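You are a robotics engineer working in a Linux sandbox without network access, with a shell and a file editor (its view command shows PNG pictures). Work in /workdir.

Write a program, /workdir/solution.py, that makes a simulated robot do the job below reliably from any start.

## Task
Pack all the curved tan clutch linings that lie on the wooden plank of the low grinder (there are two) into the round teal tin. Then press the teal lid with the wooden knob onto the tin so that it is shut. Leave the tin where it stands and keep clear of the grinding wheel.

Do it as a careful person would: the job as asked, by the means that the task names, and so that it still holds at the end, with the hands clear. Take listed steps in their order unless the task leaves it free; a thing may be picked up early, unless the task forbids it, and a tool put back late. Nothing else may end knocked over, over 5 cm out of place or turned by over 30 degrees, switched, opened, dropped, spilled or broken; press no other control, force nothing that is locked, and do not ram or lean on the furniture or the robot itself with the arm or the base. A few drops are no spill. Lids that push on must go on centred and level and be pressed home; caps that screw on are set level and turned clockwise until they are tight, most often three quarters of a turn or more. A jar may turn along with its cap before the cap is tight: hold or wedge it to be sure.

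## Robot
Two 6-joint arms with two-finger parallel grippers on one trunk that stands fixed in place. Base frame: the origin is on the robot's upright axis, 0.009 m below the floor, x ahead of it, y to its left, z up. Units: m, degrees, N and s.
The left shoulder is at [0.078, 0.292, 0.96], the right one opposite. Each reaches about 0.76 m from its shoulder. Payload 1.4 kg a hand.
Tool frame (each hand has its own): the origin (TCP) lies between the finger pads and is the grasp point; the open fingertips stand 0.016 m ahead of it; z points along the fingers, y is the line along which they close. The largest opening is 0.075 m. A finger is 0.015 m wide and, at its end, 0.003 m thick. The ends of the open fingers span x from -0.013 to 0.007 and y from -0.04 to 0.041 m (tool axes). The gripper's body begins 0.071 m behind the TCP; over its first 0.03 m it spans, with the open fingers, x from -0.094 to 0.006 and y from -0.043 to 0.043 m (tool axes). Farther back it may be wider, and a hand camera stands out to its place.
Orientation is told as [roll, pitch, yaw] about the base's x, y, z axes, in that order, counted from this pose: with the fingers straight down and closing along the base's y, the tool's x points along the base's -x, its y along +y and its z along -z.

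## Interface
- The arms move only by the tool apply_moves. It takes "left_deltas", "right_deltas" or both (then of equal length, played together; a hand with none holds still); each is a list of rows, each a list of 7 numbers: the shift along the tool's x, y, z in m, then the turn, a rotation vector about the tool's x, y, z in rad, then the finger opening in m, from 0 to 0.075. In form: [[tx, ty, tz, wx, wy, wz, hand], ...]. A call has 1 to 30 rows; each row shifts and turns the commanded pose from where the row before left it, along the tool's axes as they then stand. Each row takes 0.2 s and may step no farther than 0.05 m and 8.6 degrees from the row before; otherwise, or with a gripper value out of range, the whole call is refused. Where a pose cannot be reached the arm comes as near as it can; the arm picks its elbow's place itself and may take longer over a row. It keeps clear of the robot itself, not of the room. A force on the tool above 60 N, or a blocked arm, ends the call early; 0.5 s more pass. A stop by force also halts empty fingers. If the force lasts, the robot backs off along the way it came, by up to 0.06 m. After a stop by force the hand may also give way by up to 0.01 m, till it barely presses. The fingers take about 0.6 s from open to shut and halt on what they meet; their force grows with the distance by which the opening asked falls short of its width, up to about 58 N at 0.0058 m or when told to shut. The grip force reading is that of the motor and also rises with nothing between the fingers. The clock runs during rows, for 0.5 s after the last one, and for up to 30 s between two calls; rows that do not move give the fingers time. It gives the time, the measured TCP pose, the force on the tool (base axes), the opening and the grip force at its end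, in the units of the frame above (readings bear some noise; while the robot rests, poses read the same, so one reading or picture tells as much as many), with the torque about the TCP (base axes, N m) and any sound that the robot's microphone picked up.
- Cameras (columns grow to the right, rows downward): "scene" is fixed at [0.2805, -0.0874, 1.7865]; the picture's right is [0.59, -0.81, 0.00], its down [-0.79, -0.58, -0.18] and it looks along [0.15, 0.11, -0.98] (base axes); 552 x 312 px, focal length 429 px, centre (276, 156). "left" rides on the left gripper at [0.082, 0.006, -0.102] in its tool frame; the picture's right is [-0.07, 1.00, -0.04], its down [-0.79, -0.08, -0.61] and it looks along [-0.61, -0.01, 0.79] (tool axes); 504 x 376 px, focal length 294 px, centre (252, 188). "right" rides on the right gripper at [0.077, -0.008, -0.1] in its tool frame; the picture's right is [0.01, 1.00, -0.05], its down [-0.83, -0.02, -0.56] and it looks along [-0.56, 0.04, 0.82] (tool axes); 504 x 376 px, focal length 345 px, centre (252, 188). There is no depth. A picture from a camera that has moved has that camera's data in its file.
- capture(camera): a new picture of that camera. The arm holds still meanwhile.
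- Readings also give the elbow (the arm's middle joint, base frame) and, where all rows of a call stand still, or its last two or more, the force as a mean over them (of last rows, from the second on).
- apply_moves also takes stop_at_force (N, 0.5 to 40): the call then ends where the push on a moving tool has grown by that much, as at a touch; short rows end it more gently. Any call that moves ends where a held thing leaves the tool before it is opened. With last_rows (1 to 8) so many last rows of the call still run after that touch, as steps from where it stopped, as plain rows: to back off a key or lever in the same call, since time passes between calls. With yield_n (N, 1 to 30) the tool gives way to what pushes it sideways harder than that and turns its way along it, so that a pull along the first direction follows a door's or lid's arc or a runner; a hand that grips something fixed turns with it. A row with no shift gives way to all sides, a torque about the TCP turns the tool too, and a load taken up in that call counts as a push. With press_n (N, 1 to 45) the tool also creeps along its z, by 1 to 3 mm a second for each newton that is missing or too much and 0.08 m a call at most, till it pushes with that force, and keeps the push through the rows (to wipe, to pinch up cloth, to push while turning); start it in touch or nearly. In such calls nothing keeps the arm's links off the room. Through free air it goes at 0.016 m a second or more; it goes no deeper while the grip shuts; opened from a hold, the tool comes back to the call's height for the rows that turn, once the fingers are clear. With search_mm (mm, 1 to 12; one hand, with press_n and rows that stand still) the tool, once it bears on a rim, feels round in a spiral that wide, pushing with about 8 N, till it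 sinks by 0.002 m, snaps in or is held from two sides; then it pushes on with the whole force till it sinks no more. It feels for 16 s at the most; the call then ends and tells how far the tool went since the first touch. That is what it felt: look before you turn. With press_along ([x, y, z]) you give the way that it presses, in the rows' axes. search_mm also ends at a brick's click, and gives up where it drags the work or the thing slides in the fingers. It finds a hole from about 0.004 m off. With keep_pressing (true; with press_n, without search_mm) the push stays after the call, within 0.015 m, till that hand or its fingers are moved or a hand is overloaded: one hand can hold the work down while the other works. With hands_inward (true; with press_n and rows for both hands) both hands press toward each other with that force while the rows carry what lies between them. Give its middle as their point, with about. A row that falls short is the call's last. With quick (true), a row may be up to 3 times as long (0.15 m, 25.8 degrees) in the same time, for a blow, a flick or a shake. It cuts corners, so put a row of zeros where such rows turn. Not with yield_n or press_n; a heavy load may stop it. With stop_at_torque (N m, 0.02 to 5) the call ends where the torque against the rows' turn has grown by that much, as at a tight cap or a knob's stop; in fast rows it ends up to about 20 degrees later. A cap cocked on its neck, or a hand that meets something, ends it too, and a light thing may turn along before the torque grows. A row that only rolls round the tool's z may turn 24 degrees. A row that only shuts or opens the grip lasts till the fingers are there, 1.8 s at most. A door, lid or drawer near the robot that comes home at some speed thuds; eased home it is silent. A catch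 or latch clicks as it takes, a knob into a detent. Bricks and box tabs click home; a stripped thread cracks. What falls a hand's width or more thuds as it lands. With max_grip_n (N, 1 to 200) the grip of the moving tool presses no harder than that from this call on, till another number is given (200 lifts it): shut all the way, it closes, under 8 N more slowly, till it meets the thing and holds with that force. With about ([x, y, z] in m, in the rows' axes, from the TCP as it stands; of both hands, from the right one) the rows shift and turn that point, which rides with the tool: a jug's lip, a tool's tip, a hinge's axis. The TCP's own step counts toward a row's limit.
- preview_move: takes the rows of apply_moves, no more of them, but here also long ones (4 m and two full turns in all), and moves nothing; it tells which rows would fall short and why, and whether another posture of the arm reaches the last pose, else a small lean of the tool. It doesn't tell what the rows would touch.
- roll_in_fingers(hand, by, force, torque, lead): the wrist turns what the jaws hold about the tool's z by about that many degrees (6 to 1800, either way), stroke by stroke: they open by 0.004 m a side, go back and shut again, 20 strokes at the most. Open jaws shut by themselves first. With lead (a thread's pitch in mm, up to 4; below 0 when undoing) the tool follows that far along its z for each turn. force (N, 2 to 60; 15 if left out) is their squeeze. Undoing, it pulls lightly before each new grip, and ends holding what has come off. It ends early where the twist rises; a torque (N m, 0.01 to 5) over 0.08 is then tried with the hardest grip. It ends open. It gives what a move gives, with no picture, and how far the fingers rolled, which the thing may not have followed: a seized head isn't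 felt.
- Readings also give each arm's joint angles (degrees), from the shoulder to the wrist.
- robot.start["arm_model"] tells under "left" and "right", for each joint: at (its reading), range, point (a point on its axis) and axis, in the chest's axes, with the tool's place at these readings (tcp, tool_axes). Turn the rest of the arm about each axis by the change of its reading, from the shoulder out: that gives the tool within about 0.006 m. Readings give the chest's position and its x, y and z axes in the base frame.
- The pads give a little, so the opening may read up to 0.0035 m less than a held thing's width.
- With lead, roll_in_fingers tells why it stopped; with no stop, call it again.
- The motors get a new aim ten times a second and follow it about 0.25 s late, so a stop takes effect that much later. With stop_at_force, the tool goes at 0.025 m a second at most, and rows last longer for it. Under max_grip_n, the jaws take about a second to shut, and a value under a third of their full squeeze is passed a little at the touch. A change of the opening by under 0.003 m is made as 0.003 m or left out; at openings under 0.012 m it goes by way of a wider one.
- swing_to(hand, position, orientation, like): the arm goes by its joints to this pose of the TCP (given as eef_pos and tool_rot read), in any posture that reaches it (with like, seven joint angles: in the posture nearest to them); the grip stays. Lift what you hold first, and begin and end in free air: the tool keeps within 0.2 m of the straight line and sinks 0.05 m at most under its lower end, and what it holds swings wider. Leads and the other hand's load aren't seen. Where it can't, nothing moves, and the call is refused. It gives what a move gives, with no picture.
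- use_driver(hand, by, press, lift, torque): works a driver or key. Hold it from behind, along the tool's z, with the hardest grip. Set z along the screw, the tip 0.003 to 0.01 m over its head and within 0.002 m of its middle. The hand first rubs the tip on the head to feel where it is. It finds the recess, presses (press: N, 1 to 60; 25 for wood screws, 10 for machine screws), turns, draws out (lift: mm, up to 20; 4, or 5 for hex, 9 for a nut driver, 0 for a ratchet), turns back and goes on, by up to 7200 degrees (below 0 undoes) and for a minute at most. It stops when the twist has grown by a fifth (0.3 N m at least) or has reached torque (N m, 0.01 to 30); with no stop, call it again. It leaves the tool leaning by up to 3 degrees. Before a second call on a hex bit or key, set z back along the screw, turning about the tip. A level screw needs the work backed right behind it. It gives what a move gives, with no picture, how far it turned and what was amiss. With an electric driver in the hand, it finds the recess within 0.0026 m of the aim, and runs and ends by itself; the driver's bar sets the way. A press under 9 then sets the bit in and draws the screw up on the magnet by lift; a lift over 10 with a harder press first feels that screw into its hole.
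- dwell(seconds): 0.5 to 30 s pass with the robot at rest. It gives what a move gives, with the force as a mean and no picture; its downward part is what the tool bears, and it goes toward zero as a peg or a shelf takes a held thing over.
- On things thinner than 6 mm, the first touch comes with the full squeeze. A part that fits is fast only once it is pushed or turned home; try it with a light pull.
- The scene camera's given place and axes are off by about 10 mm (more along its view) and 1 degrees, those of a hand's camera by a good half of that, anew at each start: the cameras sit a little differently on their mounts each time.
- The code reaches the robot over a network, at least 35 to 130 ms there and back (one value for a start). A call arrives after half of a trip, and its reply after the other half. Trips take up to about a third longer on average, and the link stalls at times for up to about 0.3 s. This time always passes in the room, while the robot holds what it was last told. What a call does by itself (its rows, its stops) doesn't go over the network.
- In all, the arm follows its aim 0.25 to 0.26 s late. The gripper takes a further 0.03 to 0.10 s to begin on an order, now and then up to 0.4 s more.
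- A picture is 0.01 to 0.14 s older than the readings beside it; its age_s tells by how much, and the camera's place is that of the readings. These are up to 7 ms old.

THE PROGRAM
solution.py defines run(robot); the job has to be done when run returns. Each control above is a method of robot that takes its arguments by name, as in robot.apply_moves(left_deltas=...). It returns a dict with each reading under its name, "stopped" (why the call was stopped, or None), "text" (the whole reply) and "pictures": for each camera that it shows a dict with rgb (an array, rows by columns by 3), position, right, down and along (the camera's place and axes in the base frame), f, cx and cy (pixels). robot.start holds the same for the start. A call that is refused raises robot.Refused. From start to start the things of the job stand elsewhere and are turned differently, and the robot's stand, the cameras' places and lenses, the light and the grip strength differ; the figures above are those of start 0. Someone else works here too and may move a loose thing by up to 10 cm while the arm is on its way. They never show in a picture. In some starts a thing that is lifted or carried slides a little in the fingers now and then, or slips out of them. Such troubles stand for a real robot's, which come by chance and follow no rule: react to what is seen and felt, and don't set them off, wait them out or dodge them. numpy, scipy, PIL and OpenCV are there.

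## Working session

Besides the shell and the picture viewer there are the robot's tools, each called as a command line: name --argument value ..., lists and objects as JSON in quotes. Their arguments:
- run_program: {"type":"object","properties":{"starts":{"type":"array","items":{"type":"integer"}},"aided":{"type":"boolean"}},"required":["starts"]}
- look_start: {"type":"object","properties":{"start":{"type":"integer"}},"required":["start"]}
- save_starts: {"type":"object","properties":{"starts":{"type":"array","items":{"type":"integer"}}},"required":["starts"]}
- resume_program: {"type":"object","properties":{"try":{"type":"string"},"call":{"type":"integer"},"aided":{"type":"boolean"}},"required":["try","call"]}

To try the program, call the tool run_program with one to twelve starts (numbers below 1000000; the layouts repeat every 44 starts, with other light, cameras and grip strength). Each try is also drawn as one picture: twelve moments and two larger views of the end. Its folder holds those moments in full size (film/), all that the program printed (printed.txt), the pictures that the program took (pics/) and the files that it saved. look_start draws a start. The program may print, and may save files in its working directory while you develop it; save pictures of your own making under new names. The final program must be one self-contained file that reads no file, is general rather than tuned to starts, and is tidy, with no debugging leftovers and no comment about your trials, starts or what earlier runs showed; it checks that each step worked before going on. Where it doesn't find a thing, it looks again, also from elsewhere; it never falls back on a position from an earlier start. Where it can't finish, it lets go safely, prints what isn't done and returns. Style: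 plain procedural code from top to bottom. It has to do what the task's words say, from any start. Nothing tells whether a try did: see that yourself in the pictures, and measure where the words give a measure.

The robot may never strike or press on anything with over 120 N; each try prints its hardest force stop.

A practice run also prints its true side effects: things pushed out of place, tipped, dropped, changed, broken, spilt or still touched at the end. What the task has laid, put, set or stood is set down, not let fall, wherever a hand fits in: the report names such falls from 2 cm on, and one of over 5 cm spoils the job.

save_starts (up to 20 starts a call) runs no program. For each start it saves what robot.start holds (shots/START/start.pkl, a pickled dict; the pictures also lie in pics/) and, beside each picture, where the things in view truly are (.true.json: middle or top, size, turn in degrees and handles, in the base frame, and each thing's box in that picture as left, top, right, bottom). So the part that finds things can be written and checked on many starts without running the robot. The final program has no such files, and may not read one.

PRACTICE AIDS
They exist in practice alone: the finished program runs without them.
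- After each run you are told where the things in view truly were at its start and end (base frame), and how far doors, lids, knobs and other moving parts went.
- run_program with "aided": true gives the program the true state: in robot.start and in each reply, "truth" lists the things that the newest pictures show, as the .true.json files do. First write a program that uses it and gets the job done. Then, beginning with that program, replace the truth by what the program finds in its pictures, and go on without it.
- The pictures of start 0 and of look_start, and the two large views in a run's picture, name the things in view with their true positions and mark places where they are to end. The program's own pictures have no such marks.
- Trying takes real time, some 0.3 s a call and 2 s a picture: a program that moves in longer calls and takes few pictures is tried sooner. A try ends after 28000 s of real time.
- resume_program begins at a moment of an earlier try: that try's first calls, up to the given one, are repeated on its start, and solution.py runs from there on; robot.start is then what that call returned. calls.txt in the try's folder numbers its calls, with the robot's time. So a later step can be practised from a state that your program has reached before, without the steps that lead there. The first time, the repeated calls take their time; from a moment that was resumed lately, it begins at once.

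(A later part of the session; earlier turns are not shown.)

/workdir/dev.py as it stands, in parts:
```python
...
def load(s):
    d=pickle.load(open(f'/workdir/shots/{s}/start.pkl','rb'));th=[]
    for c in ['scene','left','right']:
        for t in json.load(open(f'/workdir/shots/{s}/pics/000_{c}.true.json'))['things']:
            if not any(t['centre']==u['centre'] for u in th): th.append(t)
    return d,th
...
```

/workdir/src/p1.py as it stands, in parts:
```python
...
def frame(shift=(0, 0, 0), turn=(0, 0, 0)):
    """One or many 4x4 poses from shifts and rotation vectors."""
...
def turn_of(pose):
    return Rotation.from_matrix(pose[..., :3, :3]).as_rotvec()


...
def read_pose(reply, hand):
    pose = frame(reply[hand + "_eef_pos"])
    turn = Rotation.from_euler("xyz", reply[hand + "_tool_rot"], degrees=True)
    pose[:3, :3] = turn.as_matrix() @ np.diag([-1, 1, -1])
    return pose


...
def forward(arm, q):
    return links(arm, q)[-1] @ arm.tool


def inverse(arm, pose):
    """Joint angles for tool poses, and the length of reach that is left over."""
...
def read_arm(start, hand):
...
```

View /workdir/runs/010_start7/film.png

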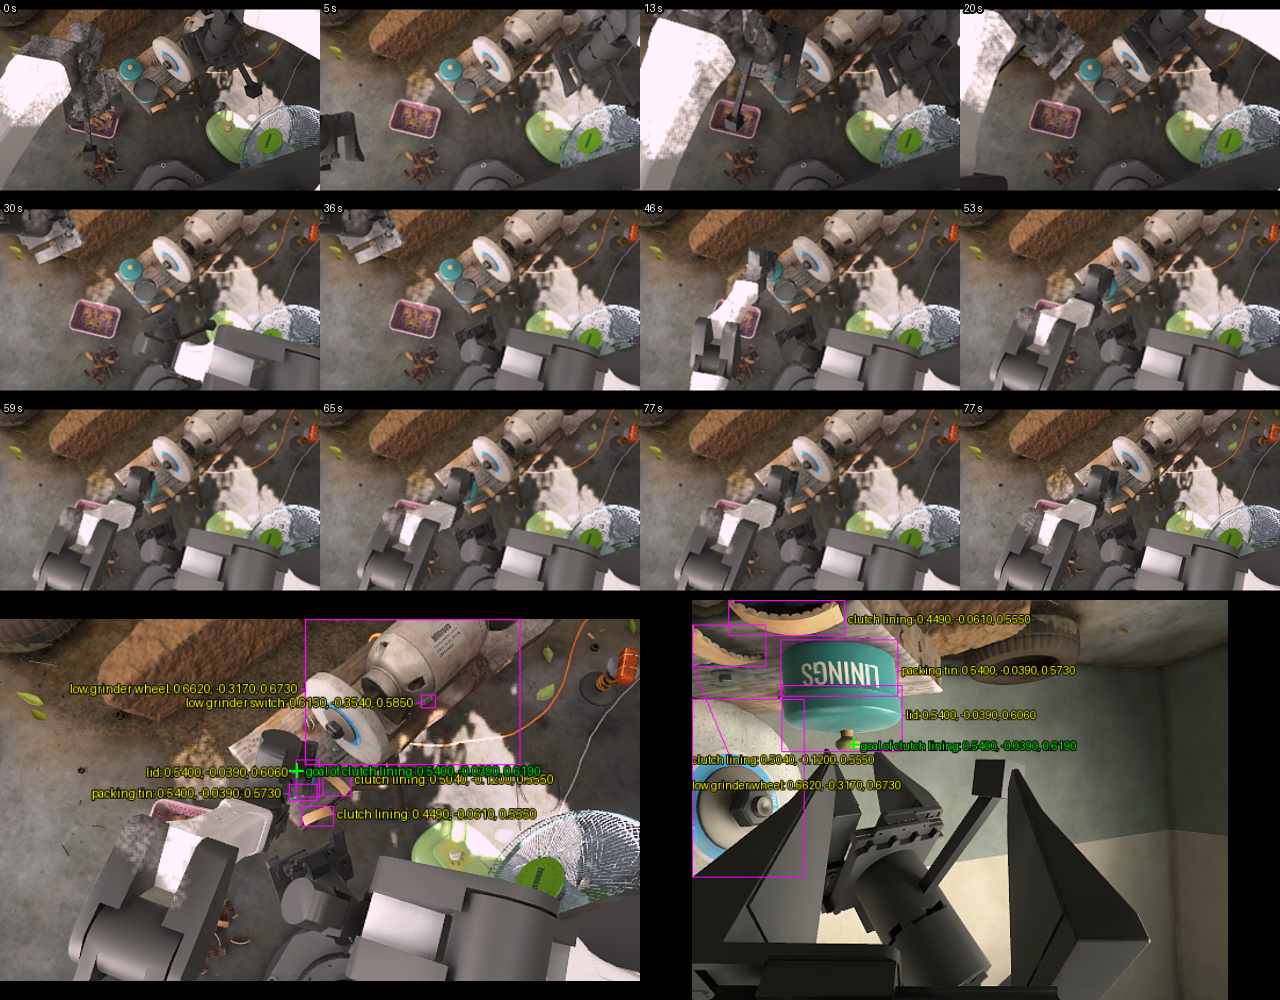

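```bash
cd /workdir && cat > t15.py <<'E'
import pickle,sys,numpy as np
from dev import *
for run in sys.argv[1:]:
    L=pickle.load(open(run+'/log.pkl','rb'))
    print(run)
    for i,(n,k,o) in enumerate(L):
        for l in o['text'].splitlines():
            if 'reach' in l or 'allow' in l: print(i,l[:200],o['left_joint angles'],o['right_joint angles'],o['left_eef_pos'],o['right_eef_pos'])
print(L[0][2]['arm_model']['left'])
print(L[0][2].keys())
E
python3 t15.py runs/010_start7 runs/010_start3 runs/009_start7 runs/008*
```

```text
runs/010_start7
1 left joints allow a turn about the tool's z of: [120.0, -120.0] [0.0, 14.3, 0.0, 109.3, 56.1, 90.0, -0.4] [14.6, 31.4, 0.0, 82.0, 66.6, 89.6, 14.7] [0.3395, 0.3001, 0.8898] [0.4089, -0.196, 0.9033]
3 right joints allow a turn about the tool's z of: [120.0, -120.0] [0.0, 14.3, 0.0, 109.3, 56.2, 90.0, -0.3] [0.0, 14.6, 0.0, 108.7, 56.5, 90.0, -0.1] [0.3394, 0.3001, 0.8898] [0.3413, -0.3001, 0.8909]
6 left joints allow a turn about the tool's z of: [120.0, -120.0] [21.4, 31.1, 0.0, 60.4, 71.4, 103.4, 2.0] [-0.1, 14.6, 0.0, 108.7, 56.5, 90.0, -0.2] [0.4739, 0.1774, 1.0009] [0.3412, -0.3006, 0.8909]
8 left joints allow a turn about the tool's z of: [130.0, -110.0] [36.1, 40.1, 0.0, 51.6, 68.3, 80.3, 9.4] [-0.1, 14.6, 0.0, 108.7, 56.5, 90.0, -0.2] [0.4244, -0.0094, 0.9769] [0.3412, -0.3005, 0.8909]
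10 right joints allow a turn about the tool's z of: [120.0, -120.0] [36.1, 40.1, 0.0, 51.6, 68.3, 80.3, 9.4] [18.4, 28.6, 0.0, 76.6, 63.7, 84.4, -2.9] [0.4244, -0.0094, 0.9769] [0.4365, -0.1598, 0.9418]
12 left joints allow a turn about the tool's z of: [80.0, -160.0] [25.0, 49.9, 0.0, 44.3, 70.1, 80.7, -34.5] [18.4, 28.6, 0.0, 76.6, 63.7, 84.4, -2.9] [0.5133, 0.086, 0.9293] [0.4367, -0.16, 0.9417]
14 left joints allow a turn about the tool's z of: [50.0, -190.0] [18.5, 36.2, 0.0, 55.9, 57.1, 83.1, -65.2] [18.4, 28.6, 0.0, 76.6, 63.7, 84.4, -2.9] [0.5707, 0.15, 1.005] [0.4367, -0.16, 0.9417]
16 right joints allow a turn about the tool's z of: [170.0, -70.0] [18.5, 36.2, 0.0, 55.9, 57.1, 83.2, -65.2] [53.6, 44.0, 0.0, 127.9, -19.2, 122.4, -47.1] [0.5707, 0.15, 1.0052] [0.3679, -0.0781, 0.7267]
18 right joints allow a turn about the tool's z of: [20.0, -20.0] [18.5, 36.2, 0.0, 55.9, 57.1, 83.2, -65.2] [54.8, 55.5, 0.0, 131.4, -52.6, 119.5, 37.8] [0.5707, 0.15, 1.0052] [0.3439, 0.0005, 0.672]
20 left joints allow a turn about the tool's z of: [120.0, -120.0] [26.8, 95.0, 0.0, 38.5, -1.3, 87.9, 0.7] [54.8, 55.5, 0.0, 131.4, -52.6, 119.5, 37.8] [0.6377, 0.0005, 0.6183] [0.3439, 0.0005, 0.6721]
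22 left joints allow a turn about the tool's z of: [120.0, -120.0] [27.4, 98.9, 0.0, 35.8, -3.6, 87.8, 0.8] [54.8, 55.5, 0.0, 131.4, -52.6, 119.5, 37.8] [0.6333, -0.0043, 0.5986] [0.3439, 0.0005, 0.6721]
23 left joints allow a turn about the tool's z of: [120.0, -120.0] [27.4, 99.1, 0.0, 35.6, -3.6, 87.5, 0.8] [54.8, 55.5, 0.0, 131.4, -52.6, 119.5, 37.8] [0.6328, -0.0055, 0.5978] [0.3439, 0.0005, 0.6721]
24 left joints allow a turn about the tool's z of: [120.0, -120.0] [27.2, 99.0, 0.0, 35.6, -3.5, 88.0, 0.7] [54.8, 55.5, 0.0, 131.4, -52.6, 119.5, 37.8] [0.6348, -0.0023, 0.5983] [0.3439, 0.0005, 0.6721]
25 left joints allow a turn about the tool's z of: [120.0, -120.0] [27.5, 98.4, 0.0, 36.7, -3.7, 87.9, 0.8] [54.8, 55.5, 0.0, 131.4, -52.6, 119.5, 37.8] [0.6315, -0.0045, 0.5983] [0.3439, 0.0005, 0.6721]
26 left joints allow a turn about the tool's z of: [120.0, -120.0] [27.4, 98.2, 0.0, 37.2, -3.9, 87.9, 0.8] [54.8, 55.5, 0.0, 131.4, -52.6, 119.5, 37.8] [0.6312, -0.0041, 0.5982] [0.3439, 0.0005, 0.6721]
27 left joints allow a turn about the tool's z of: [120.0, -120.0] [27.4, 84.2, 0.0, 53.6, -3.7, 87.5, 0.7] [54.8, 55.5, 0.0, 131.4, -52.6, 119.5, 37.8] [0.6191, 0.0018, 0.6471] [0.3439, 0.0005, 0.6721]
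28 left joints allow a turn about the tool's z of: [120.0, -120.0] [27.4, 83.7, 0.0, 51.5, -4.0, 87.8, 0.7] [54.8, 55.5, 0.0, 131.4, -52.6, 119.5, 37.8] [0.633, -0.0054, 0.6661] [0.3439, 0.0005, 0.6721]
29 left joints allow a turn about the tool's z of: [70.0, -110.0] [36.8, 69.7, 0.0, 86.9, -24.6, 94.4, 7.0] [54.8, 55.5, 0.0, 131.4, -52.6, 119.5, 37.8] [0.5203, -0.0353, 0.6573] [0.3439, 0.0005, 0.672]
32 left joints allow a turn about the tool's z of: [40.0, -110.0] [37.0, 70.2, 0.0, 87.1, -25.0, 94.7, 7.3] [54.8, 55.5, 0.0, 131.4, -52.6, 119.5, 37.8] [0.5169, -0.0349, 0.6522] [0.3439, 0.0005, 0.672]
33 left joints allow a turn about the tool's z of: [70.0, -110.0] [37.1, 70.1, 0.0, 86.5, -23.5, 94.7, 7.4] [54.8, 55.5, 0.0, 131.4, -52.6, 119.5, 37.8] [0.5167, -0.0348, 0.6531] [0.3439, 0.0005, 0.672]
34 left joints allow a turn about the tool's z of: [40.0, -110.0] [37.3, 70.2, 0.0, 86.7, -25.0, 94.2, 7.5] [54.8, 55.5, 0.0, 131.4, -52.6, 119.5, 37.8] [0.5166, -0.0401, 0.6546] [0.3439, 0.0005, 0.6721]
35 left joints allow a turn about the tool's z of: [40.0, -110.0] [37.1, 70.4, 0.0, 86.9, -25.0, 95.0, 7.2] [54.8, 55.5, 0.0, 131.4, -52.6, 119.5, 37.8] [0.5175, -0.0354, 0.6521] [0.3439, 0.0005, 0.672]
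38 left joints allow a turn about the tool's z of: [40.0, -110.0] [37.0, 70.8, 0.0, 86.8, -24.9, 94.6, 7.4] [54.8, 55.5, 0.0, 131.4, -52.6, 119.5, 37.8] [0.5158, -0.0339, 0.6485] [0.3439, 0.0005, 0.672]
39 left joints allow a turn about the tool's z of: [40.0, -110.0] [37.1, 70.9, 0.0, 86.6, -24.9, 94.7, 7.3] [54.8, 55.5, 0.0, 131.4, -52.6, 119.5, 37.8] [0.5165, -0.0347, 0.6483] [0.3439, 0.0005, 0.672]
40 left joints allow a turn about the tool's z of: [60.0, -110.0] [37.0, 70.7, 0.0, 86.4, -24.8, 94.7, 7.2] [54.8, 55.5, 0.0, 131.4, -52.6, 119.5, 37.8] [0.5184, -0.035, 0.6502] [0.3439, 0.0005, 0.672]
41 left joints allow a turn about the tool's z of: [60.0, -110.0] [37.1, 70.7, 0.0, 86.7, -25.0, 94.9, 7.5] [54.8, 55.5, 0.0, 131.4, -52.6, 119.5, 37.8] [0.5167, -0.0351, 0.6494] [0.3439, 0.0005, 0.672]
43 left joints allow a turn about the tool's z of: [40.0, -110.0] [37.1, 71.3, 0.0, 86.5, -25.6, 94.8, 7.5] [54.8, 55.5, 0.0, 131.4, -52.6, 119.5, 37.8] [0.517, -0.0354, 0.6466] [0.3439, 0.0005, 0.672]
45 left joints allow a turn about the tool's z of: [30.0, -110.0] [37.0, 72.4, 0.0, 85.9, -25.7, 94.8, 7.5] [54.8, 55.5, 0.0, 131.4, -52.6, 119.5, 37.8] [0.5166, -0.0339, 0.6401] [0.3439, 0.0005, 0.672]
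47 left joints allow a turn about the tool's z of: [30.0, -110.0] [37.1, 73.0, 0.0, 85.4, -25.8, 94.9, 7.5] [54.8, 55.5, 0.0, 131.4, -52.6, 119.5, 37.8] [0.5162, -0.0344, 0.6367] [0.3439, 0.0005, 0.672]
49 left hand out of reach, approached as far as the arm can: row 7 (row 7: the arm would meet the robot's body; short by 0.0 m and 0.0 degrees) [37.1, 76.0, 0.0, 81.6, -27.4, 95.0, 7.4] [54.8, 55.5, 0.0, 131.4, -52.6, 119.5, 37.8] [0.5278, -0.0428, 0.6322] [0.3439, 0.0005, 0.672]
49 left joints allow a turn about the tool's z of: [0.0, -110.0] [37.1, 76.0, 0.0, 81.6, -27.4, 95.0, 7.4] [54.8, 55.5, 0.0, 131.4, -52.6, 119.5, 37.8] [0.5278, -0.0428, 0.6322] [0.3439, 0.0005, 0.672]
51 left hand out of reach, approached as far as the arm can: row 1 (row 1: the arm would meet the robot's body; short by 0.0 m and 0.0 degrees) [37.1, 76.1, 0.0, 81.4, -27.5, 95.0, 7.4] [54.8, 55.5, 0.0, 131.4, -52.6, 119.5, 37.8] [0.529, -0.044, 0.6326] [0.3439, 0.0005, 0.672]
51 left joints allow a turn about the tool's z of: [0.0, -110.0] [37.1, 76.1, 0.0, 81.4, -27.5, 95.0, 7.4] [54.8, 55.5, 0.0, 131.4, -52.6, 119.5, 37.8] [0.529, -0.044, 0.6326] [0.3439, 0.0005, 0.672]
53 left hand out of reach, approached as far as the arm can: row 1 (row 1: the arm would meet the robot's body; short by 0.0 m and 0.0 degrees) [37.1, 76.1, 0.0, 81.4, -27.5, 95.0, 7.4] [54.8, 55.5, 0.0, 131.4, -52.6, 119.5, 37.8] [0.529, -0.0441, 0.6326] [0.3439, 0.0005, 0.672]
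53 left joints allow a turn about the tool's z of: [0.0, -110.0] [37.1, 76.1, 0.0, 81.4, -27.5, 95.0, 7.4] [54.8, 55.5, 0.0, 131.4, -52.6, 119.5, 37.8] [0.529, -0.0441, 0.6326] [0.3439, 0.0005, 0.672]
55 left joints allow a turn about the tool's z of: [40.0, -110.0] [37.2, 75.9, 0.0, 81.4, -27.5, 94.9, 7.4] [54.8, 55.5, 0.0, 131.4, -52.6, 119.5, 37.8] [0.5293, -0.0452, 0.6342] [0.3439, 0.0005, 0.672]
56 left joints allow a turn about the tool's z of: [60.0, -110.0] [37.1, 72.5, 0.0, 83.0, -27.4, 94.9, 7.3] [54.8, 55.5, 0.0, 131.4, -52.6, 119.5, 37.8] [0.5353, -0.0489, 0.6582] [0.3439, 0.0005, 0.672]
57 left joints allow a turn about the tool's z of: [50.0, -110.0] [37.5, 71.2, 0.0, 85.7, -24.5, 95.1, 7.6] [54.8, 55.5, 0.0, 131.4, -52.6, 119.5, 37.8] [0.5168, -0.0388, 0.649] [0.3439, 0.0005, 0.672]
58 left joints allow a turn about the tool's z of: [70.0, -110.0] [37.2, 71.1, 0.0, 83.2, -26.9, 95.2, 7.4] [54.8, 55.5, 0.0, 131.4, -52.6, 119.5, 37.8] [0.5389, -0.0521, 0.6703] [0.3439, 0.0005, 0.672]
59 left joints allow a turn about the tool's z of: [60.0, -110.0] [37.4, 71.0, 0.0, 85.8, -25.1, 94.9, 7.3] [54.8, 55.5, 0.0, 131.4, -52.6, 119.5, 37.8] [0.5194, -0.0404, 0.652] [0.3439, 0.0005, 0.672]
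runs/010_start3
1 left joints allow a turn about the tool's z of: [120.0, -120.0] [0.1, 14.4, 0.0, 109.3, 56.4, 90.3, 0.1] [10.5, 37.5, 0.0, 87.7, 54.6, 89.6, 10.5] [0.3384, 0.3004, 0.8895] [0.4249, -0.2229, 0.8367]
3 right joints allow a turn about the tool's z of: [120.0, -120.0] [0.1, 14.4, 0.0, 109.3, 56.4, 90.3, 0.1] [0.0, 14.6, 0.0, 109.0, 56.5, 90.1, 0.2] [0.3385, 0.3004, 0.8894] [0.3392, -0.3002, 0.8898]
6 left joints allow a turn about the tool's z of: [120.0, -120.0] [23.5, 25.6, 0.0, 84.0, 59.9, 83.3, 3.0] [-0.1, 14.6, 0.0, 109.2, 56.5, 90.1, 0.1] [0.405, 0.1264, 0.9298] [0.3382, -0.3006, 0.8893]
8 left joints allow a turn about the tool's z of: [160.0, -80.0] [35.8, 19.6, 0.0, 87.1, 57.2, 81.9, 36.4] [-0.1, 14.6, 0.0, 109.2, 56.5, 90.1, 0.1] [0.3487, 0.0307, 0.9602] [0.3382, -0.3006, 0.8893]
10 right joints allow a turn about the tool's z of: [130.0, -110.0] [35.8, 19.6, 0.0, 87.1, 57.2, 81.9, 36.4] [28.4, 13.1, 0.0, 87.3, 62.8, 80.0, -11.4] [0.3487, 0.0307, 0.9602] [0.3662, -0.1109, 0.9904]
12 left joints allow a turn about the tool's z of: [80.0, -150.0] [19.0, 30.6, 0.0, 70.3, 60.2, 96.5, -31.2] [28.5, 13.1, 0.0, 87.3, 62.8, 79.9, -11.4] [0.4963, 0.1933, 0.964] [0.3662, -0.1108, 0.9903]
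14 left joints allow a turn about the tool's z of: [40.0, -50.0] [12.3, 40.7, 0.0, 52.0, 61.1, 82.8, -76.6] [28.5, 13.1, 0.0, 87.3, 62.8, 79.9, -11.4] [0.5909, 0.2064, 0.9846] [0.3662, -0.1108, 0.9903]
16 right joints allow a turn about the tool's z of: [30.0, -20.0] [12.3, 40.7, 0.0, 52.0, 61.1, 82.8, -76.6] [68.5, 55.7, 0.0, 94.0, 23.2, 120.0, -11.9] [0.5909, 0.2064, 0.9847] [0.2909, 0.0365, 0.7108]
18 right hand out of reach, approached as far as the arm can: row 20 (row 20: the arm would meet the robot's body; short by 0.004 m and 3.0 degrees) [12.3, 40.7, 0.0, 52.0, 61.1, 82.8, -76.6] [70.8, 69.8, 0.0, 75.8, 13.7, 141.6, 60.3] [0.5909, 0.2064, 0.9846] [0.3283, 0.1454, 0.6816]
18 right joints allow a turn about the tool's z of: [0.0, 0.0] [12.3, 40.7, 0.0, 52.0, 61.1, 82.8, -76.6] [70.8, 69.8, 0.0, 75.8, 13.7, 141.6, 60.3] [0.5909, 0.2064, 0.9846] [0.3283, 0.1454, 0.6816]
20 left joints allow a turn about the tool's z of: [110.0, -130.0] [24.1, 92.2, 0.0, 34.4, 28.0, 87.0, -10.4] [70.8, 69.8, 0.0, 75.8, 13.7, 141.6, 60.3] [0.5893, 0.0617, 0.6164] [0.3283, 0.1454, 0.6816]
22 left joints allow a turn about the tool's z of: [110.0, -130.0] [24.3, 98.0, 0.0, 28.0, 28.2, 87.2, -10.7] [70.8, 69.8, 0.0, 75.8, 13.7, 141.6, 60.3] [0.5895, 0.0614, 0.5921] [0.3283, 0.1454, 0.6816]
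23 left joints allow a turn about the tool's z of: [110.0, -130.0] [24.4, 98.2, 0.0, 27.7, 28.3, 87.5, -10.9] [70.8, 69.8, 0.0, 75.8, 13.7, 141.6, 60.3] [0.5893, 0.0612, 0.5918] [0.3283, 0.1454, 0.6816]
24 left joints allow a turn about the tool's z of: [110.0, -130.0] [24.5, 99.0, 0.0, 26.0, 29.3, 87.6, -10.9] [70.8, 69.8, 0.0, 75.8, 13.7, 141.6, 60.3] [0.5895, 0.0598, 0.5921] [0.3283, 0.1454, 0.6816]
25 left joints allow a turn about the tool's z of: [110.0, -130.0] [24.6, 84.8, 0.0, 41.5, 28.7, 87.8, -11.0] [70.8, 69.8, 0.0, 75.8, 13.7, 141.6, 60.3] [0.5863, 0.0617, 0.6505] [0.3283, 0.1454, 0.6816]
26 left joints allow a turn about the tool's z of: [60.0, -120.0] [34.3, 65.3, 0.0, 84.2, 5.5, 91.8, -2.4] [70.8, 69.8, 0.0, 75.8, 13.7, 141.6, 60.3] [0.4745, 0.0256, 0.6529] [0.3283, 0.1454, 0.6816]
27 left joints allow a turn about the tool's z of: [70.0, -120.0] [34.3, 65.4, 0.0, 83.7, 4.9, 92.0, -2.0] [70.8, 69.8, 0.0, 75.8, 13.7, 141.6, 60.3] [0.4802, 0.0228, 0.6556] [0.3283, 0.1454, 0.6816]
30 left joints allow a turn about the tool's z of: [70.0, -120.0] [34.1, 66.9, 0.0, 83.4, 4.8, 91.6, -2.0] [70.8, 69.8, 0.0, 75.8, 13.7, 141.6, 60.3] [0.4753, 0.0261, 0.6441] [0.3283, 0.1454, 0.6816]
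31 left joints allow a turn about the tool's z of: [60.0, -120.0] [34.3, 66.6, 0.0, 82.9, 5.6, 91.7, -1.7] [70.8, 69.8, 0.0, 75.8, 13.7, 141.6, 60.3] [0.4761, 0.0241, 0.648] [0.3283, 0.1454, 0.6816]
32 left joints allow a turn about the tool's z of: [60.0, -120.0] [34.3, 66.6, 0.0, 83.5, 4.6, 91.9, -2.1] [70.8, 69.8, 0.0, 75.8, 13.7, 141.6, 60.3] [0.4766, 0.0244, 0.6464] [0.3283, 0.1454, 0.6816]
35 left joints allow a turn about the tool's z of: [60.0, -120.0] [34.3, 67.2, 0.0, 83.4, 4.2, 91.7, -2.0] [70.8, 69.8, 0.0, 75.8, 13.7, 141.6, 60.3] [0.4756, 0.0245, 0.6423] [0.3283, 0.1454, 0.6816]
36 left joints allow a turn about the tool's z of: [60.0, -120.0] [34.3, 67.1, 0.0, 82.4, 4.3, 91.8, -2.0] [70.8, 69.8, 0.0, 75.8, 13.7, 141.6, 60.3] [0.4815, 0.0204, 0.6473] [0.3283, 0.1454, 0.6816]
37 left joints allow a turn about the tool's z of: [60.0, -120.0] [34.4, 67.0, 0.0, 82.8, 4.3, 91.9, -2.0] [70.8, 69.8, 0.0, 75.8, 13.7, 141.6, 60.3] [0.4793, 0.0217, 0.6461] [0.3283, 0.1454, 0.6816]
38 left joints allow a turn about the tool's z of: [60.0, -120.0] [34.3, 67.1, 0.0, 83.4, 4.3, 91.8, -1.9] [70.8, 69.8, 0.0, 75.8, 13.7, 141.6, 60.3] [0.4752, 0.0245, 0.6427] [0.3283, 0.1454, 0.6816]
40 left joints allow a turn about the tool's z of: [60.0, -120.0] [34.4, 67.5, 0.0, 82.8, 4.3, 91.8, -1.9] [70.8, 69.8, 0.0, 75.8, 13.7, 141.6, 60.3] [0.4766, 0.023, 0.6416] [0.3283, 0.1454, 0.6816]
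42 left joints allow a turn about the tool's z of: [60.0, -120.0] [34.4, 68.9, 0.0, 82.2, 3.5, 91.8, -1.9] [70.8, 69.8, 0.0, 75.8, 13.7, 141.6, 60.3] [0.4769, 0.0232, 0.6334] [0.3283, 0.1454, 0.6816]
44 left joints allow a turn about the tool's z of: [60.0, -120.0] [34.3, 69.1, 0.0, 82.3, 3.3, 91.8, -1.9] [70.8, 69.8, 0.0, 75.8, 13.7, 141.6, 60.3] [0.4766, 0.0236, 0.6324] [0.3283, 0.1454, 0.6816]
46 left joints allow a turn about the tool's z of: [110.0, -120.0] [34.3, 70.9, 0.0, 80.1, 3.4, 91.9, -1.9] [70.8, 69.8, 0.0, 75.8, 13.7, 141.6, 60.3] [0.481, 0.0206, 0.6258] [0.3282, 0.1455, 0.6816]
48 left joints allow a turn about the tool's z of: [90.0, -120.0] [34.2, 73.5, 0.0, 75.0, 3.2, 91.9, -1.9] [70.8, 69.8, 0.0, 75.8, 13.7, 141.6, 60.3] [0.4993, 0.0092, 0.6247] [0.3281, 0.1455, 0.6816]
50 left hand out of reach, approached as far as the arm can: row 8 (row 8: the arm would meet the robot's body; short by 0.0 m and 0.0 degrees) [34.2, 79.1, 0.0, 66.6, -2.1, 91.9, -2.2] [70.8, 69.8, 0.0, 75.8, 13.7, 141.6, 60.3] [0.5386, -0.0167, 0.6218] [0.3281, 0.1455, 0.6816]
50 left joints allow a turn about the tool's z of: [0.0, -120.0] [34.2, 79.1, 0.0, 66.6, -2.1, 91.9, -2.2] [70.8, 69.8, 0.0, 75.8, 13.7, 141.6, 60.3] [0.5386, -0.0167, 0.6218] [0.3281, 0.1455, 0.6816]
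52 left joints allow a turn about the tool's z of: [0.0, -120.0] [34.3, 80.0, 0.0, 66.8, -6.6, 93.0, -2.7] [70.8, 69.8, 0.0, 75.8, 13.7, 141.6, 60.3] [0.5488, -0.0201, 0.6211] [0.3276, 0.1457, 0.6816]
runs/009_start7
1 left joints allow a turn about the tool's z of: [120.0, -120.0] [0.0, 14.3, 0.0, 109.3, 56.1, 90.0, -0.1] [14.6, 31.4, 0.0, 82.0, 66.6, 89.6, 14.7] [0.3397, 0.3, 0.8896] [0.4089, -0.1959, 0.9033]
< truncated lines 77-203 >
... 0.0, 110.2, 64.2, 90.3, -7.1] [0.4375, -0.0378, 0.721] [0.2793, -0.4183, 0.9312]
20 left joints allow a turn about the tool's z of: [50.0, -190.0] [37.2, 59.1, 0.0, 77.9, 18.7, 94.3, -66.5] [-26.9, 5.3, 0.0, 110.2, 64.2, 90.3, -7.1] [0.5211, 0.0162, 0.7341] [0.2793, -0.4183, 0.9312]
22 left joints allow a turn about the tool's z of: [60.0, -180.0] [23.0, 64.5, 0.0, 96.3, -21.7, 63.8, -54.4] [-26.9, 5.3, 0.0, 110.2, 64.2, 90.3, -7.1] [0.5338, 0.0538, 0.6645] [0.2793, -0.4183, 0.9312]
24 left joints allow a turn about the tool's z of: [120.0, -120.0] [23.5, 36.6, 0.0, 87.7, 56.4, 89.6, 3.4] [-26.9, 5.3, 0.0, 110.2, 64.2, 90.3, -7.1] [0.395, 0.1505, 0.8436] [0.2793, -0.4183, 0.9312]
25 left joints allow a turn about the tool's z of: [110.0, -130.0] [-27.5, 6.0, 0.0, 110.4, 64.0, 90.1, -7.0] [-26.9, 5.3, 0.0, 110.2, 64.2, 90.3, -7.1] [0.2777, 0.4196, 0.9274] [0.2793, -0.4183, 0.9312]
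26 right joints allow a turn about the tool's z of: [110.0, -130.0] [-27.5, 6.0, 0.0, 110.4, 64.0, 90.1, -7.0] [32.3, 28.8, 0.0, 81.9, 68.8, 90.0, 12.0] [0.2778, 0.4196, 0.9274] [0.3569, -0.1014, 0.9201]
27 right joints allow a turn about the tool's z of: [150.0, -80.0] [-27.5, 6.0, 0.0, 110.4, 64.0, 90.1, -7.0] [36.9, 77.0, 0.0, 53.6, 28.7, 101.2, -30.2] [0.2778, 0.4196, 0.9274] [0.5315, -0.0134, 0.6742]
29 right joints allow a turn about the tool's z of: [120.0, -110.0] [-27.5, 6.0, 0.0, 110.4, 64.0, 90.1, -7.0] [43.8, 71.2, 0.0, 76.0, 5.9, 120.1, -3.4] [0.2778, 0.4197, 0.9274] [0.4886, -0.0071, 0.6586]
31 right joints allow a turn about the tool's z of: [180.0, -60.0] [-27.5, 6.0, 0.0, 110.4, 64.0, 90.1, -7.0] [47.5, 53.5, 0.0, 98.3, 4.6, 118.1, -55.1] [0.2778, 0.4196, 0.9274] [0.4515, -0.0355, 0.7331]
33 right joints allow a turn about the tool's z of: [70.0, -170.0] [-27.5, 6.0, 0.0, 110.4, 64.0, 90.1, -7.0] [34.4, 47.0, 0.0, 125.2, -34.1, 102.8, 46.0] [0.2778, 0.4196, 0.9274] [0.431, -0.0536, 0.7039]
35 right joints allow a turn about the tool's z of: [80.0, -160.0] [-27.5, 6.0, 0.0, 110.4, 64.0, 90.1, -7.0] [35.6, 46.9, 0.0, 102.9, -0.3, 104.4, 35.5] [0.2778, 0.4196, 0.9274] [0.4601, -0.0344, 0.733]
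37 right joints allow a turn about the tool's z of: [150.0, -90.0] [-27.5, 6.0, 0.0, 110.4, 64.0, 90.1, -7.0] [46.0, 49.5, 0.0, 103.5, -1.7, 116.2, -25.0] [0.2778, 0.4196, 0.9274] [0.4397, -0.0365, 0.7327]
39 right joints allow a turn about the tool's z of: [130.0, -110.0] [-27.4, 6.0, 0.0, 110.4, 64.0, 90.1, -7.0] [32.0, 55.7, 0.0, 74.4, 30.2, 94.9, -12.0] [0.2778, 0.4196, 0.9274] [0.4991, -0.0525, 0.7569]
41 right joints allow a turn about the tool's z of: [200.0, -40.0] [-27.5, 6.0, 0.0, 110.4, 64.0, 90.1, -7.0] [27.8, 52.8, 0.0, 102.4, -4.0, 82.4, -75.7] [0.2778, 0.4196, 0.9274] [0.5081, -0.0864, 0.703]
43 right joints allow a turn about the tool's z of: [160.0, -70.0] [-27.5, 6.0, 0.0, 110.4, 64.0, 90.1, -7.0] [46.0, 51.1, 0.0, 102.2, 0.3, 115.4, -40.8] [0.2778, 0.4196, 0.9274] [0.4452, -0.0411, 0.7293]
45 right joints allow a turn about the tool's z of: [80.0, -160.0] [-27.5, 6.0, 0.0, 110.4, 64.0, 90.1, -7.0] [42.5, 54.2, 0.0, 99.9, -5.9, 117.4, 35.7] [0.2778, 0.4196, 0.9274] [0.4561, -0.0102, 0.7031]
runs/008_start31
1 right joints allow a turn about the tool's z of: [100.0, -140.0] [27.4, 32.7, 0.0, 85.2, 61.9, 90.5, 27.3] [17.7, 13.5, 0.0, 97.6, 69.6, 89.6, 17.4] [0.3789, 0.1133, 0.8799] [0.3291, -0.1995, 0.9449]
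2 right joints allow a turn about the tool's z of: [130.0, -110.0] [27.4, 32.7, 0.0, 85.2, 61.9, 90.5, 27.3] [-27.1, 5.8, 0.0, 110.1, 64.4, 90.1, -6.8] [0.3789, 0.1133, 0.8799] [0.2784, -0.4183, 0.9294]
3 left joints allow a turn about the tool's z of: [130.0, -110.0] [28.0, 46.9, 0.0, 74.8, 58.5, 90.2, 8.4] [-27.1, 5.8, 0.0, 110.1, 64.4, 90.1, -6.8] [0.4179, 0.1027, 0.823] [0.2783, -0.4183, 0.9295]
4 left joints allow a turn about the tool's z of: [70.0, -170.0] [53.9, 63.6, 0.0, 69.8, 21.9, 124.3, -45.6] [-27.1, 5.8, 0.0, 110.1, 64.4, 90.1, -6.8] [0.4681, -0.057, 0.7641] [0.2784, -0.4183, 0.9295]
6 left joints allow a turn about the tool's z of: [200.0, -30.0] [38.9, 57.7, 0.0, 94.8, -2.7, 100.6, 79.2] [-27.1, 5.8, 0.0, 110.1, 64.4, 90.1, -6.8] [0.4616, -0.0391, 0.695] [0.2784, -0.4183, 0.9295]
8 left joints allow a turn about the tool's z of: [130.0, -110.0] [13.5, 61.3, 0.0, 95.4, -10.1, 54.5, 8.6] [-27.1, 5.8, 0.0, 110.1, 64.4, 90.1, -6.8] [0.503, 0.0884, 0.6898] [0.2784, -0.4182, 0.9295]
10 left joints allow a turn about the tool's z of: [80.0, -160.0] [27.4, 62.8, 0.0, 91.3, -15.8, 72.2, -39.1] [-27.1, 5.8, 0.0, 110.1, 64.4, 90.1, -6.8] [0.5377, 0.0255, 0.6839] [0.2784, -0.4183, 0.9295]
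12 left joints allow a turn about the tool's z of: [110.0, -130.0] [47.3, 52.5, 0.0, 113.0, -27.9, 114.2, -8.3] [-27.1, 5.8, 0.0, 110.1, 64.4, 90.1, -6.8] [0.4309, 0.0071, 0.7042] [0.2783, -0.4183, 0.9295]
14 left joints allow a turn about the tool's z of: [90.0, -150.0] [40.4, 60.0, 0.0, 63.7, 33.4, 101.4, -27.4] [-27.1, 5.8, 0.0, 110.1, 64.4, 90.1, -6.8] [0.506, -0.0101, 0.776] [0.2784, -0.4183, 0.9295]
16 left joints allow a turn about the tool's z of: [120.0, -120.0] [17.3, 63.1, 0.0, 90.2, -9.0, 59.1, -1.3] [-27.1, 5.8, 0.0, 110.1, 64.4, 90.1, -6.8] [0.5217, 0.0672, 0.6851] [0.2784, -0.4182, 0.9295]
18 left joints allow a turn about the tool's z of: [40.0, -200.0] [34.0, 60.9, 0.0, 81.7, 6.5, 83.5, -76.6] [-27.1, 5.8, 0.0, 110.1, 64.4, 90.1, -6.8] [0.5407, 0.0043, 0.7153] [0.2784, -0.4183, 0.9295]
20 left joints allow a turn about the tool's z of: [80.0, -160.0] [34.5, 67.8, 0.0, 73.9, 2.2, 86.0, -35.6] [-27.1, 5.8, 0.0, 110.1, 64.4, 90.1, -6.8] [0.543, -0.0156, 0.6887] [0.2784, -0.4182, 0.9295]
22 left joints allow a turn about the tool's z of: [140.0, -100.0] [29.0, 79.9, 0.0, 49.5, 20.9, 80.7, 19.2] [-27.1, 5.8, 0.0, 110.1, 64.4, 90.1, -6.8] [0.5546, -0.0208, 0.6714] [0.2784, -0.4183, 0.9295]
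24 left joints allow a turn about the tool's z of: [120.0, -120.0] [23.9, 37.1, 0.0, 86.2, 56.7, 89.8, 3.8] [-27.1, 5.8, 0.0, 110.1, 64.4, 90.1, -6.8] [0.4002, 0.1455, 0.8462] [0.2784, -0.4182, 0.9295]
25 left joints allow a turn about the tool's z of: [110.0, -130.0] [-27.2, 6.3, 0.0, 110.2, 64.0, 90.0, -7.3] [-27.1, 5.8, 0.0, 110.1, 64.4, 90.1, -6.8] [0.2791, 0.419, 0.927] [0.2784, -0.4183, 0.9295]
26 right joints allow a turn about the tool's z of: [110.0, -130.0] [-27.2, 6.3, 0.0, 110.2, 63.9, 90.1, -7.3] [31.9, 29.8, 0.0, 80.3, 69.8, 89.9, 11.9] [0.2792, 0.4192, 0.9269] [0.3603, -0.1022, 0.921]
27 right joints allow a turn about the tool's z of: [60.0, -180.0] [-27.2, 6.3, 0.0, 110.2, 63.9, 90.1, -7.3] [23.8, 52.7, 0.0, 71.5, 44.3, 94.4, 57.1] [0.2792, 0.4192, 0.9269] [0.4995, -0.0797, 0.7889]
29 right joints allow a turn about the tool's z of: [150.0, -90.0] [-27.2, 6.3, 0.0, 110.2, 63.9, 90.1, -7.3] [29.4, 41.2, 0.0, 106.5, 4.3, 101.3, -27.9] [0.2792, 0.4191, 0.9269] [0.4782, -0.1246, 0.7592]
31 right joints allow a turn about the tool's z of: [90.0, -140.0] [-27.2, 6.3, 0.0, 110.2, 63.9, 90.1, -7.3] [26.8, 43.4, 0.0, 127.4, -31.6, 99.9, 23.1] [0.2792, 0.4191, 0.9269] [0.4463, -0.1179, 0.7112]
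33 right joints allow a turn about the tool's z of: [140.0, -100.0] [-27.2, 6.3, 0.0, 110.2, 63.9, 90.1, -7.3] [31.4, 46.8, 0.0, 117.3, -23.4, 104.7, -18.7] [0.2792, 0.4192, 0.9269] [0.4744, -0.1124, 0.7163]
35 right joints allow a turn about the tool's z of: [90.0, -150.0] [-27.2, 6.3, 0.0, 110.2, 63.9, 90.1, -7.3] [23.7, 46.4, 0.0, 117.0, -18.9, 96.2, 24.6] [0.2792, 0.4192, 0.9269] [0.4685, -0.1205, 0.7047]
37 right joints allow a turn about the tool's z of: [20.0, -40.0] [-27.2, 6.3, 0.0, 110.2, 63.9, 90.1, -7.3] [39.6, 83.0, 0.0, 41.2, 44.9, 113.8, -71.9] [0.2792, 0.4192, 0.9269] [0.5469, -0.0341, 0.6961]
39 right joints allow a turn about the tool's z of: [130.0, -110.0] [-27.2, 6.3, 0.0, 110.2, 63.9, 90.1, -7.3] [31.5, 62.2, 0.0, 95.8, -14.4, 107.4, -10.8] [0.2792, 0.4191, 0.9269] [0.519, -0.086, 0.668]
41 right joints allow a turn about the tool's z of: [80.0, -160.0] [-27.2, 6.3, 0.0, 110.2, 63.9, 90.1, -7.3] [31.6, 51.2, 0.0, 83.8, 30.0, 107.6, 39.0] [0.2792, 0.4191, 0.9269] [0.4736, -0.0734, 0.7536]
43 right joints allow a turn about the tool's z of: [160.0, -70.0] [-27.2, 6.3, 0.0, 110.2, 63.9, 90.1, -7.3] [29.5, 64.2, 0.0, 69.8, 24.8, 98.2, -39.5] [0.2792, 0.4192, 0.9269] [0.5457, -0.084, 0.7166]
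45 right joints allow a turn about the tool's z of: [160.0, -80.0] [-27.2, 6.3, 0.0, 110.2, 63.9, 90.1, -7.3] [36.1, 55.1, 0.0, 101.1, -8.5, 110.3, -39.5] [0.2792, 0.4191, 0.9269] [0.4967, -0.0859, 0.7064]
runs/008_start40
1 right joints allow a turn about the tool's z of: [100.0, -140.0] [20.5, 21.6, 0.0, 96.9, 61.0, 90.3, 20.5] [17.7, 14.2, 0.0, 96.9, 69.7, 89.9, 17.8] [0.3565, 0.1734, 0.9005] [0.3316, -0.1989, 0.9442]
2 right joints allow a turn about the tool's z of: [130.0, -110.0] [20.6, 21.6, 0.0, 96.9, 61.0, 90.3, 20.5] [-27.0, 5.9, 0.0, 110.0, 64.3, 90.4, -7.0] [0.3564, 0.1732, 0.9005] [0.2787, -0.4187, 0.9293]
3 left joints allow a turn about the tool's z of: [130.0, -110.0] [27.9, 47.3, 0.0, 73.8, 58.5, 90.1, 8.4] [-27.0, 5.9, 0.0, 110.0, 64.4, 90.4, -7.0] [0.4223, 0.1014, 0.823] [0.2787, -0.4187, 0.9293]
4 left joints allow a turn about the tool's z of: [90.0, -150.0] [37.9, 61.1, 0.0, 78.7, 27.1, 101.8, -25.0] [-27.0, 5.9, 0.0, 110.0, 64.4, 90.4, -7.0] [0.4625, 0.0529, 0.7037] [0.2787, -0.4187, 0.9293]
6 left joints allow a turn about the tool's z of: [170.0, -70.0] [21.5, 60.1, 0.0, 86.5, 20.6, 77.9, 42.7] [-27.0, 5.9, 0.0, 110.0, 64.4, 90.4, -7.0] [0.4586, 0.0738, 0.6886] [0.2787, -0.4187, 0.9293]
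8 left joints allow a turn about the tool's z of: [180.0, -60.0] [5.9, 47.0, 0.0, 126.8, -17.9, 54.5, 51.3] [-27.0, 5.9, 0.0, 110.0, 64.4, 90.4, -7.0] [0.3963, 0.1394, 0.7186] [0.2788, -0.4186, 0.9293]
10 left joints allow a turn about the tool's z of: [50.0, -190.0] [13.4, 40.1, 0.0, 121.9, -6.4, 68.0, -63.9] [-27.0, 5.9, 0.0, 110.0, 64.4, 90.4, -7.0] [0.4485, 0.1814, 0.7177] [0.2787, -0.4187, 0.9293]
12 left joints allow a turn about the tool's z of: [140.0, -100.0] [34.2, 43.0, 0.0, 96.6, 27.2, 96.2, 18.4] [-27.0, 5.9, 0.0, 110.0, 64.4, 90.4, -7.0] [0.4085, 0.068, 0.7611] [0.2787, -0.4187, 0.9293]
14 left joints allow a turn about the tool's z of: [110.0, -130.0] [5.8, 54.3, 0.0, 104.1, 5.7, 52.8, -9.9] [-27.0, 5.9, 0.0, 110.0, 64.4, 90.4, -7.0] [0.4448, 0.1661, 0.6933] [0.2788, -0.4186, 0.9293]
16 left joints allow a turn about the tool's z of: [60.0, -180.0] [39.3, 36.3, 0.0, 132.8, -20.2, 104.2, -55.2] [-27.0, 5.9, 0.0, 110.0, 64.4, 90.4, -7.0] [0.3996, 0.1198, 0.737] [0.2787, -0.4187, 0.9293]
18 left joints allow a turn about the tool's z of: [170.0, -70.0] [9.0, 57.6, 0.0, 127.1, -40.9, 56.8, 46.6] [-27.0, 5.9, 0.0, 110.0, 64.4, 90.4, -7.0] [0.4109, 0.1256, 0.6764] [0.2788, -0.4187, 0.9293]
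20 left joints allow a turn about the tool's z of: [110.0, -130.0] [8.0, 63.4, 0.0, 97.9, -2.3, 49.0, -11.3] [-27.0, 5.9, 0.0, 110.0, 64.4, 90.4, -7.0] [0.4664, 0.1394, 0.6584] [0.2788, -0.4187, 0.9293]
22 left joints allow a turn about the tool's z of: [110.0, -130.0] [18.6, 53.9, 0.0, 122.4, -30.8, 70.0, -9.8] [-27.0, 5.9, 0.0, 110.0, 64.4, 90.4, -7.0] [0.4281, 0.1238, 0.6584] [0.2787, -0.4187, 0.9293]
24 left joints allow a turn about the tool's z of: [120.0, -120.0] [23.2, 34.8, 0.0, 87.7, 56.4, 89.8, 2.9] [-27.0, 5.9, 0.0, 110.0, 64.4, 90.4, -7.0] [0.3994, 0.1516, 0.8549] [0.2787, -0.4187, 0.9293]
25 left joints allow a turn about the tool's z of: [110.0, -130.0] [-27.6, 5.8, 0.0, 110.9, 64.0, 90.2, -7.8] [-27.0, 5.9, 0.0, 110.0, 64.4, 90.4, -7.0] [0.2747, 0.4197, 0.926] [0.2788, -0.4187, 0.9293]
26 right joints allow a turn about the tool's z of: [110.0, -130.0] [-27.8, 5.9, 0.0, 110.9, 64.0, 90.2, -7.8] [32.1, 30.0, 0.0, 80.1, 69.6, 89.9, 12.0] [0.2744, 0.4205, 0.926] [0.3611, -0.0998, 0.9206]
27 right joints allow a turn about the tool's z of: [70.0, -170.0] [-27.8, 5.9, 0.0, 110.9, 64.0, 90.2, -7.8] [55.5, 64.0, 0.0, 83.7, 12.9, 126.7, 44.5] [0.2745, 0.4204, 0.926] [0.3959, 0.0573, 0.6775]
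29 right joints allow a turn about the tool's z of: [180.0, -20.0] [-27.8, 5.9, 0.0, 110.9, 64.0, 90.2, -7.8] [59.7, 51.8, 0.0, 122.3, -26.1, 124.5, -55.6] [0.2745, 0.4203, 0.926] [0.3648, -0.024, 0.7108]
31 right joints allow a turn about the tool's z of: [40.0, -200.0] [-27.8, 5.9, 0.0, 110.9, 64.0, 90.2, -7.8] [45.2, 47.1, 0.0, 91.3, 24.6, 101.4, 72.0] [0.2745, 0.4204, 0.926] [0.3921, 0.0458, 0.7573]
33 right joints allow a turn about the tool's z of: [40.0, -200.0] [-27.8, 5.9, 0.0, 110.9, 64.0, 90.2, -7.8] [35.9, 45.8, 0.0, 96.7, 18.1, 88.4, 74.6] [0.2745, 0.4203, 0.926] [0.4169, 0.0162, 0.7566]
35 right joints allow a turn about the tool's z of: [140.0, -100.0] [-27.8, 5.9, 0.0, 110.9, 64.0, 90.2, -7.8] [51.1, 50.9, 0.0, 111.5, -14.7, 111.8, -18.7] [0.2744, 0.4204, 0.926] [0.3946, -0.0047, 0.7002]
37 right joints allow a turn about the tool's z of: [50.0, -160.0] [-27.8, 5.9, 0.0, 110.9, 64.0, 90.2, -7.8] [52.6, 43.7, 0.0, 120.7, -14.4, 113.4, 63.0] [0.2745, 0.4204, 0.926] [0.3451, 0.0232, 0.7114]
39 right joints allow a turn about the tool's z of: [30.0, -160.0] [-27.8, 5.9, 0.0, 110.9, 64.0, 90.2, -7.8] [52.6, 44.7, 0.0, 126.0, -26.3, 113.9, 83.8] [0.2745, 0.4204, 0.926] [0.3499, 0.0346, 0.7139]
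41 right joints allow a turn about the tool's z of: [80.0, -160.0] [-27.8, 5.9, 0.0, 110.9, 64.0, 90.2, -7.8] [58.2, 56.1, 0.0, 85.3, 25.1, 122.4, 40.2] [0.2745, 0.4204, 0.926] [0.3577, 0.0562, 0.722]
43 right joints allow a turn about the tool's z of: [190.0, -50.0] [-27.8, 5.9, 0.0, 110.9, 64.0, 90.2, -7.8] [58.1, 65.9, 0.0, 107.3, -30.1, 124.4, -66.9] [0.2745, 0.4203, 0.926] [0.405, 0.0138, 0.6704]
45 right joints allow a turn about the tool's z of: [30.0, -60.0] [-27.8, 5.9, 0.0, 110.9, 64.0, 90.2, -7.8] [64.1, 56.2, 0.0, 109.5, -10.0, 133.5, 63.7] [0.2745, 0.4204, 0.926] [0.3255, 0.0502, 0.6737]
{'at': [20.57, 21.62, 0.0, 96.86, 61.04, 90.27, 20.54], 'range': [[-148.0, 173.0], [-88.0, 118.0], [0.0, 0.0], [2.0, 175.0], [-88.0, 88.0], [2.0, 178.0], [-118.0, 118.0]], 'point': [[0.06, 0.3, -0.0409], [0.0787, 0.293, 0.0], [0.0787, 0.293, 0.0], [0.1698, 0.2588, 0.2454], [0.3982, 0.1731, 0.1813], [0.4358, 0.159, 0.1077], [0.3991, 0.1729, 0.072]], 'axis': [[0.0, 0.0, -1.0], [0.3513, 0.9363, 0.0], [0.0, 0.0, 0.0], [0.3513, 0.9363, 0.0], [0.3513, 0.9363, 0.0], [0.9362, -0.3513, 0.0084], [-0.0096, -0.0014, 1.0]], 'slides': [False, False, False, False, False, False, False], 'tcp': [0.3564, 0.1731, -0.0594], 'tool_axes': [[-1.0, 0.0005, -0.0096], [0.0005, 1.0, 0.0014], [0.0096, 0.0014, -1.0]]}
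dict_keys(['stopped', 'text', 't', 'left_eef_pos', 'left_tool_rot', 'left_wrist_force', 'left_ft_torque', 'left_width', 'left_finger_force', 'left_joint angles', 'left_elbow', 'right_eef_pos', 'right_tool_rot', 'right_wrist_force', 'right_ft_torque', 'right_width', 'right_finger_force', 'right_joint angles', 'right_elbow', 'chest position', 'chest axes', 'truth', 'pictures', 'arm_model'])
```

```bash
cd /workdir && cat > t16.py <<'E'
from dev import *
def jac(arm,q):
    P=forward(arm,q);Q=forward(arm,q+1e-5*np.eye(6))
    return np.hstack([(Q-P)[:,:3,3],turn_of(Q@inv(P))]).T/1e-5
D=[]
for run in sys.argv[1:]:
    L=pickle.load(open(run+'/log.pkl','rb'));arms={h:read_arm(L[0][2],h) for h in('left','right')}
    for i,(n,k,o) in enumerate(L):
        if n!='apply_moves': continue
        if 'press_n' in k or o['stopped'] or 'out of reach' in o['text']: break
        for h,a in arms.items():
            if h+'_deltas' in k:
                for r in k[h+'_deltas']: a.command=a.command@frame(r[:3],r[3:6])
                q=inverse(a,read_pose(o,h))[0];lead=inverse(a,a.command)[0]-q
                tau=-jac(a,q).T@np.r_[o[h+'_wrist_force'],o[h+'_ft_torque']]
                D.append(np.r_[lead,tau,len(run)*1000+hash(run+h)%1000])
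D=np.array(D)
for j in range(6):
    ids=np.unique(D[:,12]);A=np.column_stack([D[:,j]]+[D[:,12]==i for i in ids]);c=np.linalg.lstsq(A,D[:,6+j],rcond=None)[0]
    print(j,'K %.1f'%c[0],'offs',c[1:].round(2),'res %.3f'%np.std(A@c-D[:,6+j]),'lead pct',np.degrees(np.percentile(D[:,j],[2,20,50,80,98])).round(2))
E
python3 t16.py runs/010_start7 runs/010_start3 runs/009_start7
```

```text
0 K 41.3 offs [ 0.21 -0.    0.23  0.23  0.29 -0.06] res 0.330 lead pct [-0.29 -0.15 -0.04  0.19  0.44]
1 K 23.7 offs [-0.16 -0.26  0.21 -0.57  0.18  0.05] res 0.819 lead pct [-1.45 -0.89  0.36  0.75  1.01]
2 K 76.4 offs [ 0.59 -0.63 -0.48  0.26  0.46  0.15] res 0.928 lead pct [-1.26 -0.42  0.04  0.41  1.35]
3 K -0.5 offs [ 0.39 -0.36 -0.13 -0.34  0.55  0.11] res 0.850 lead pct [-0.97 -0.64 -0.15  0.44  0.85]
4 K 1.4 offs [-0.13 -0.   -0.17 -0.08 -0.07  0.01] res 0.146 lead pct [-0.57 -0.29 -0.02  0.37  0.59]
5 K 9.2 offs [ 0.01 -0.01  0.03 -0.14  0.07  0.  ] res 0.081 lead pct [-0.51 -0.24  0.01  0.25  0.5 ]
```

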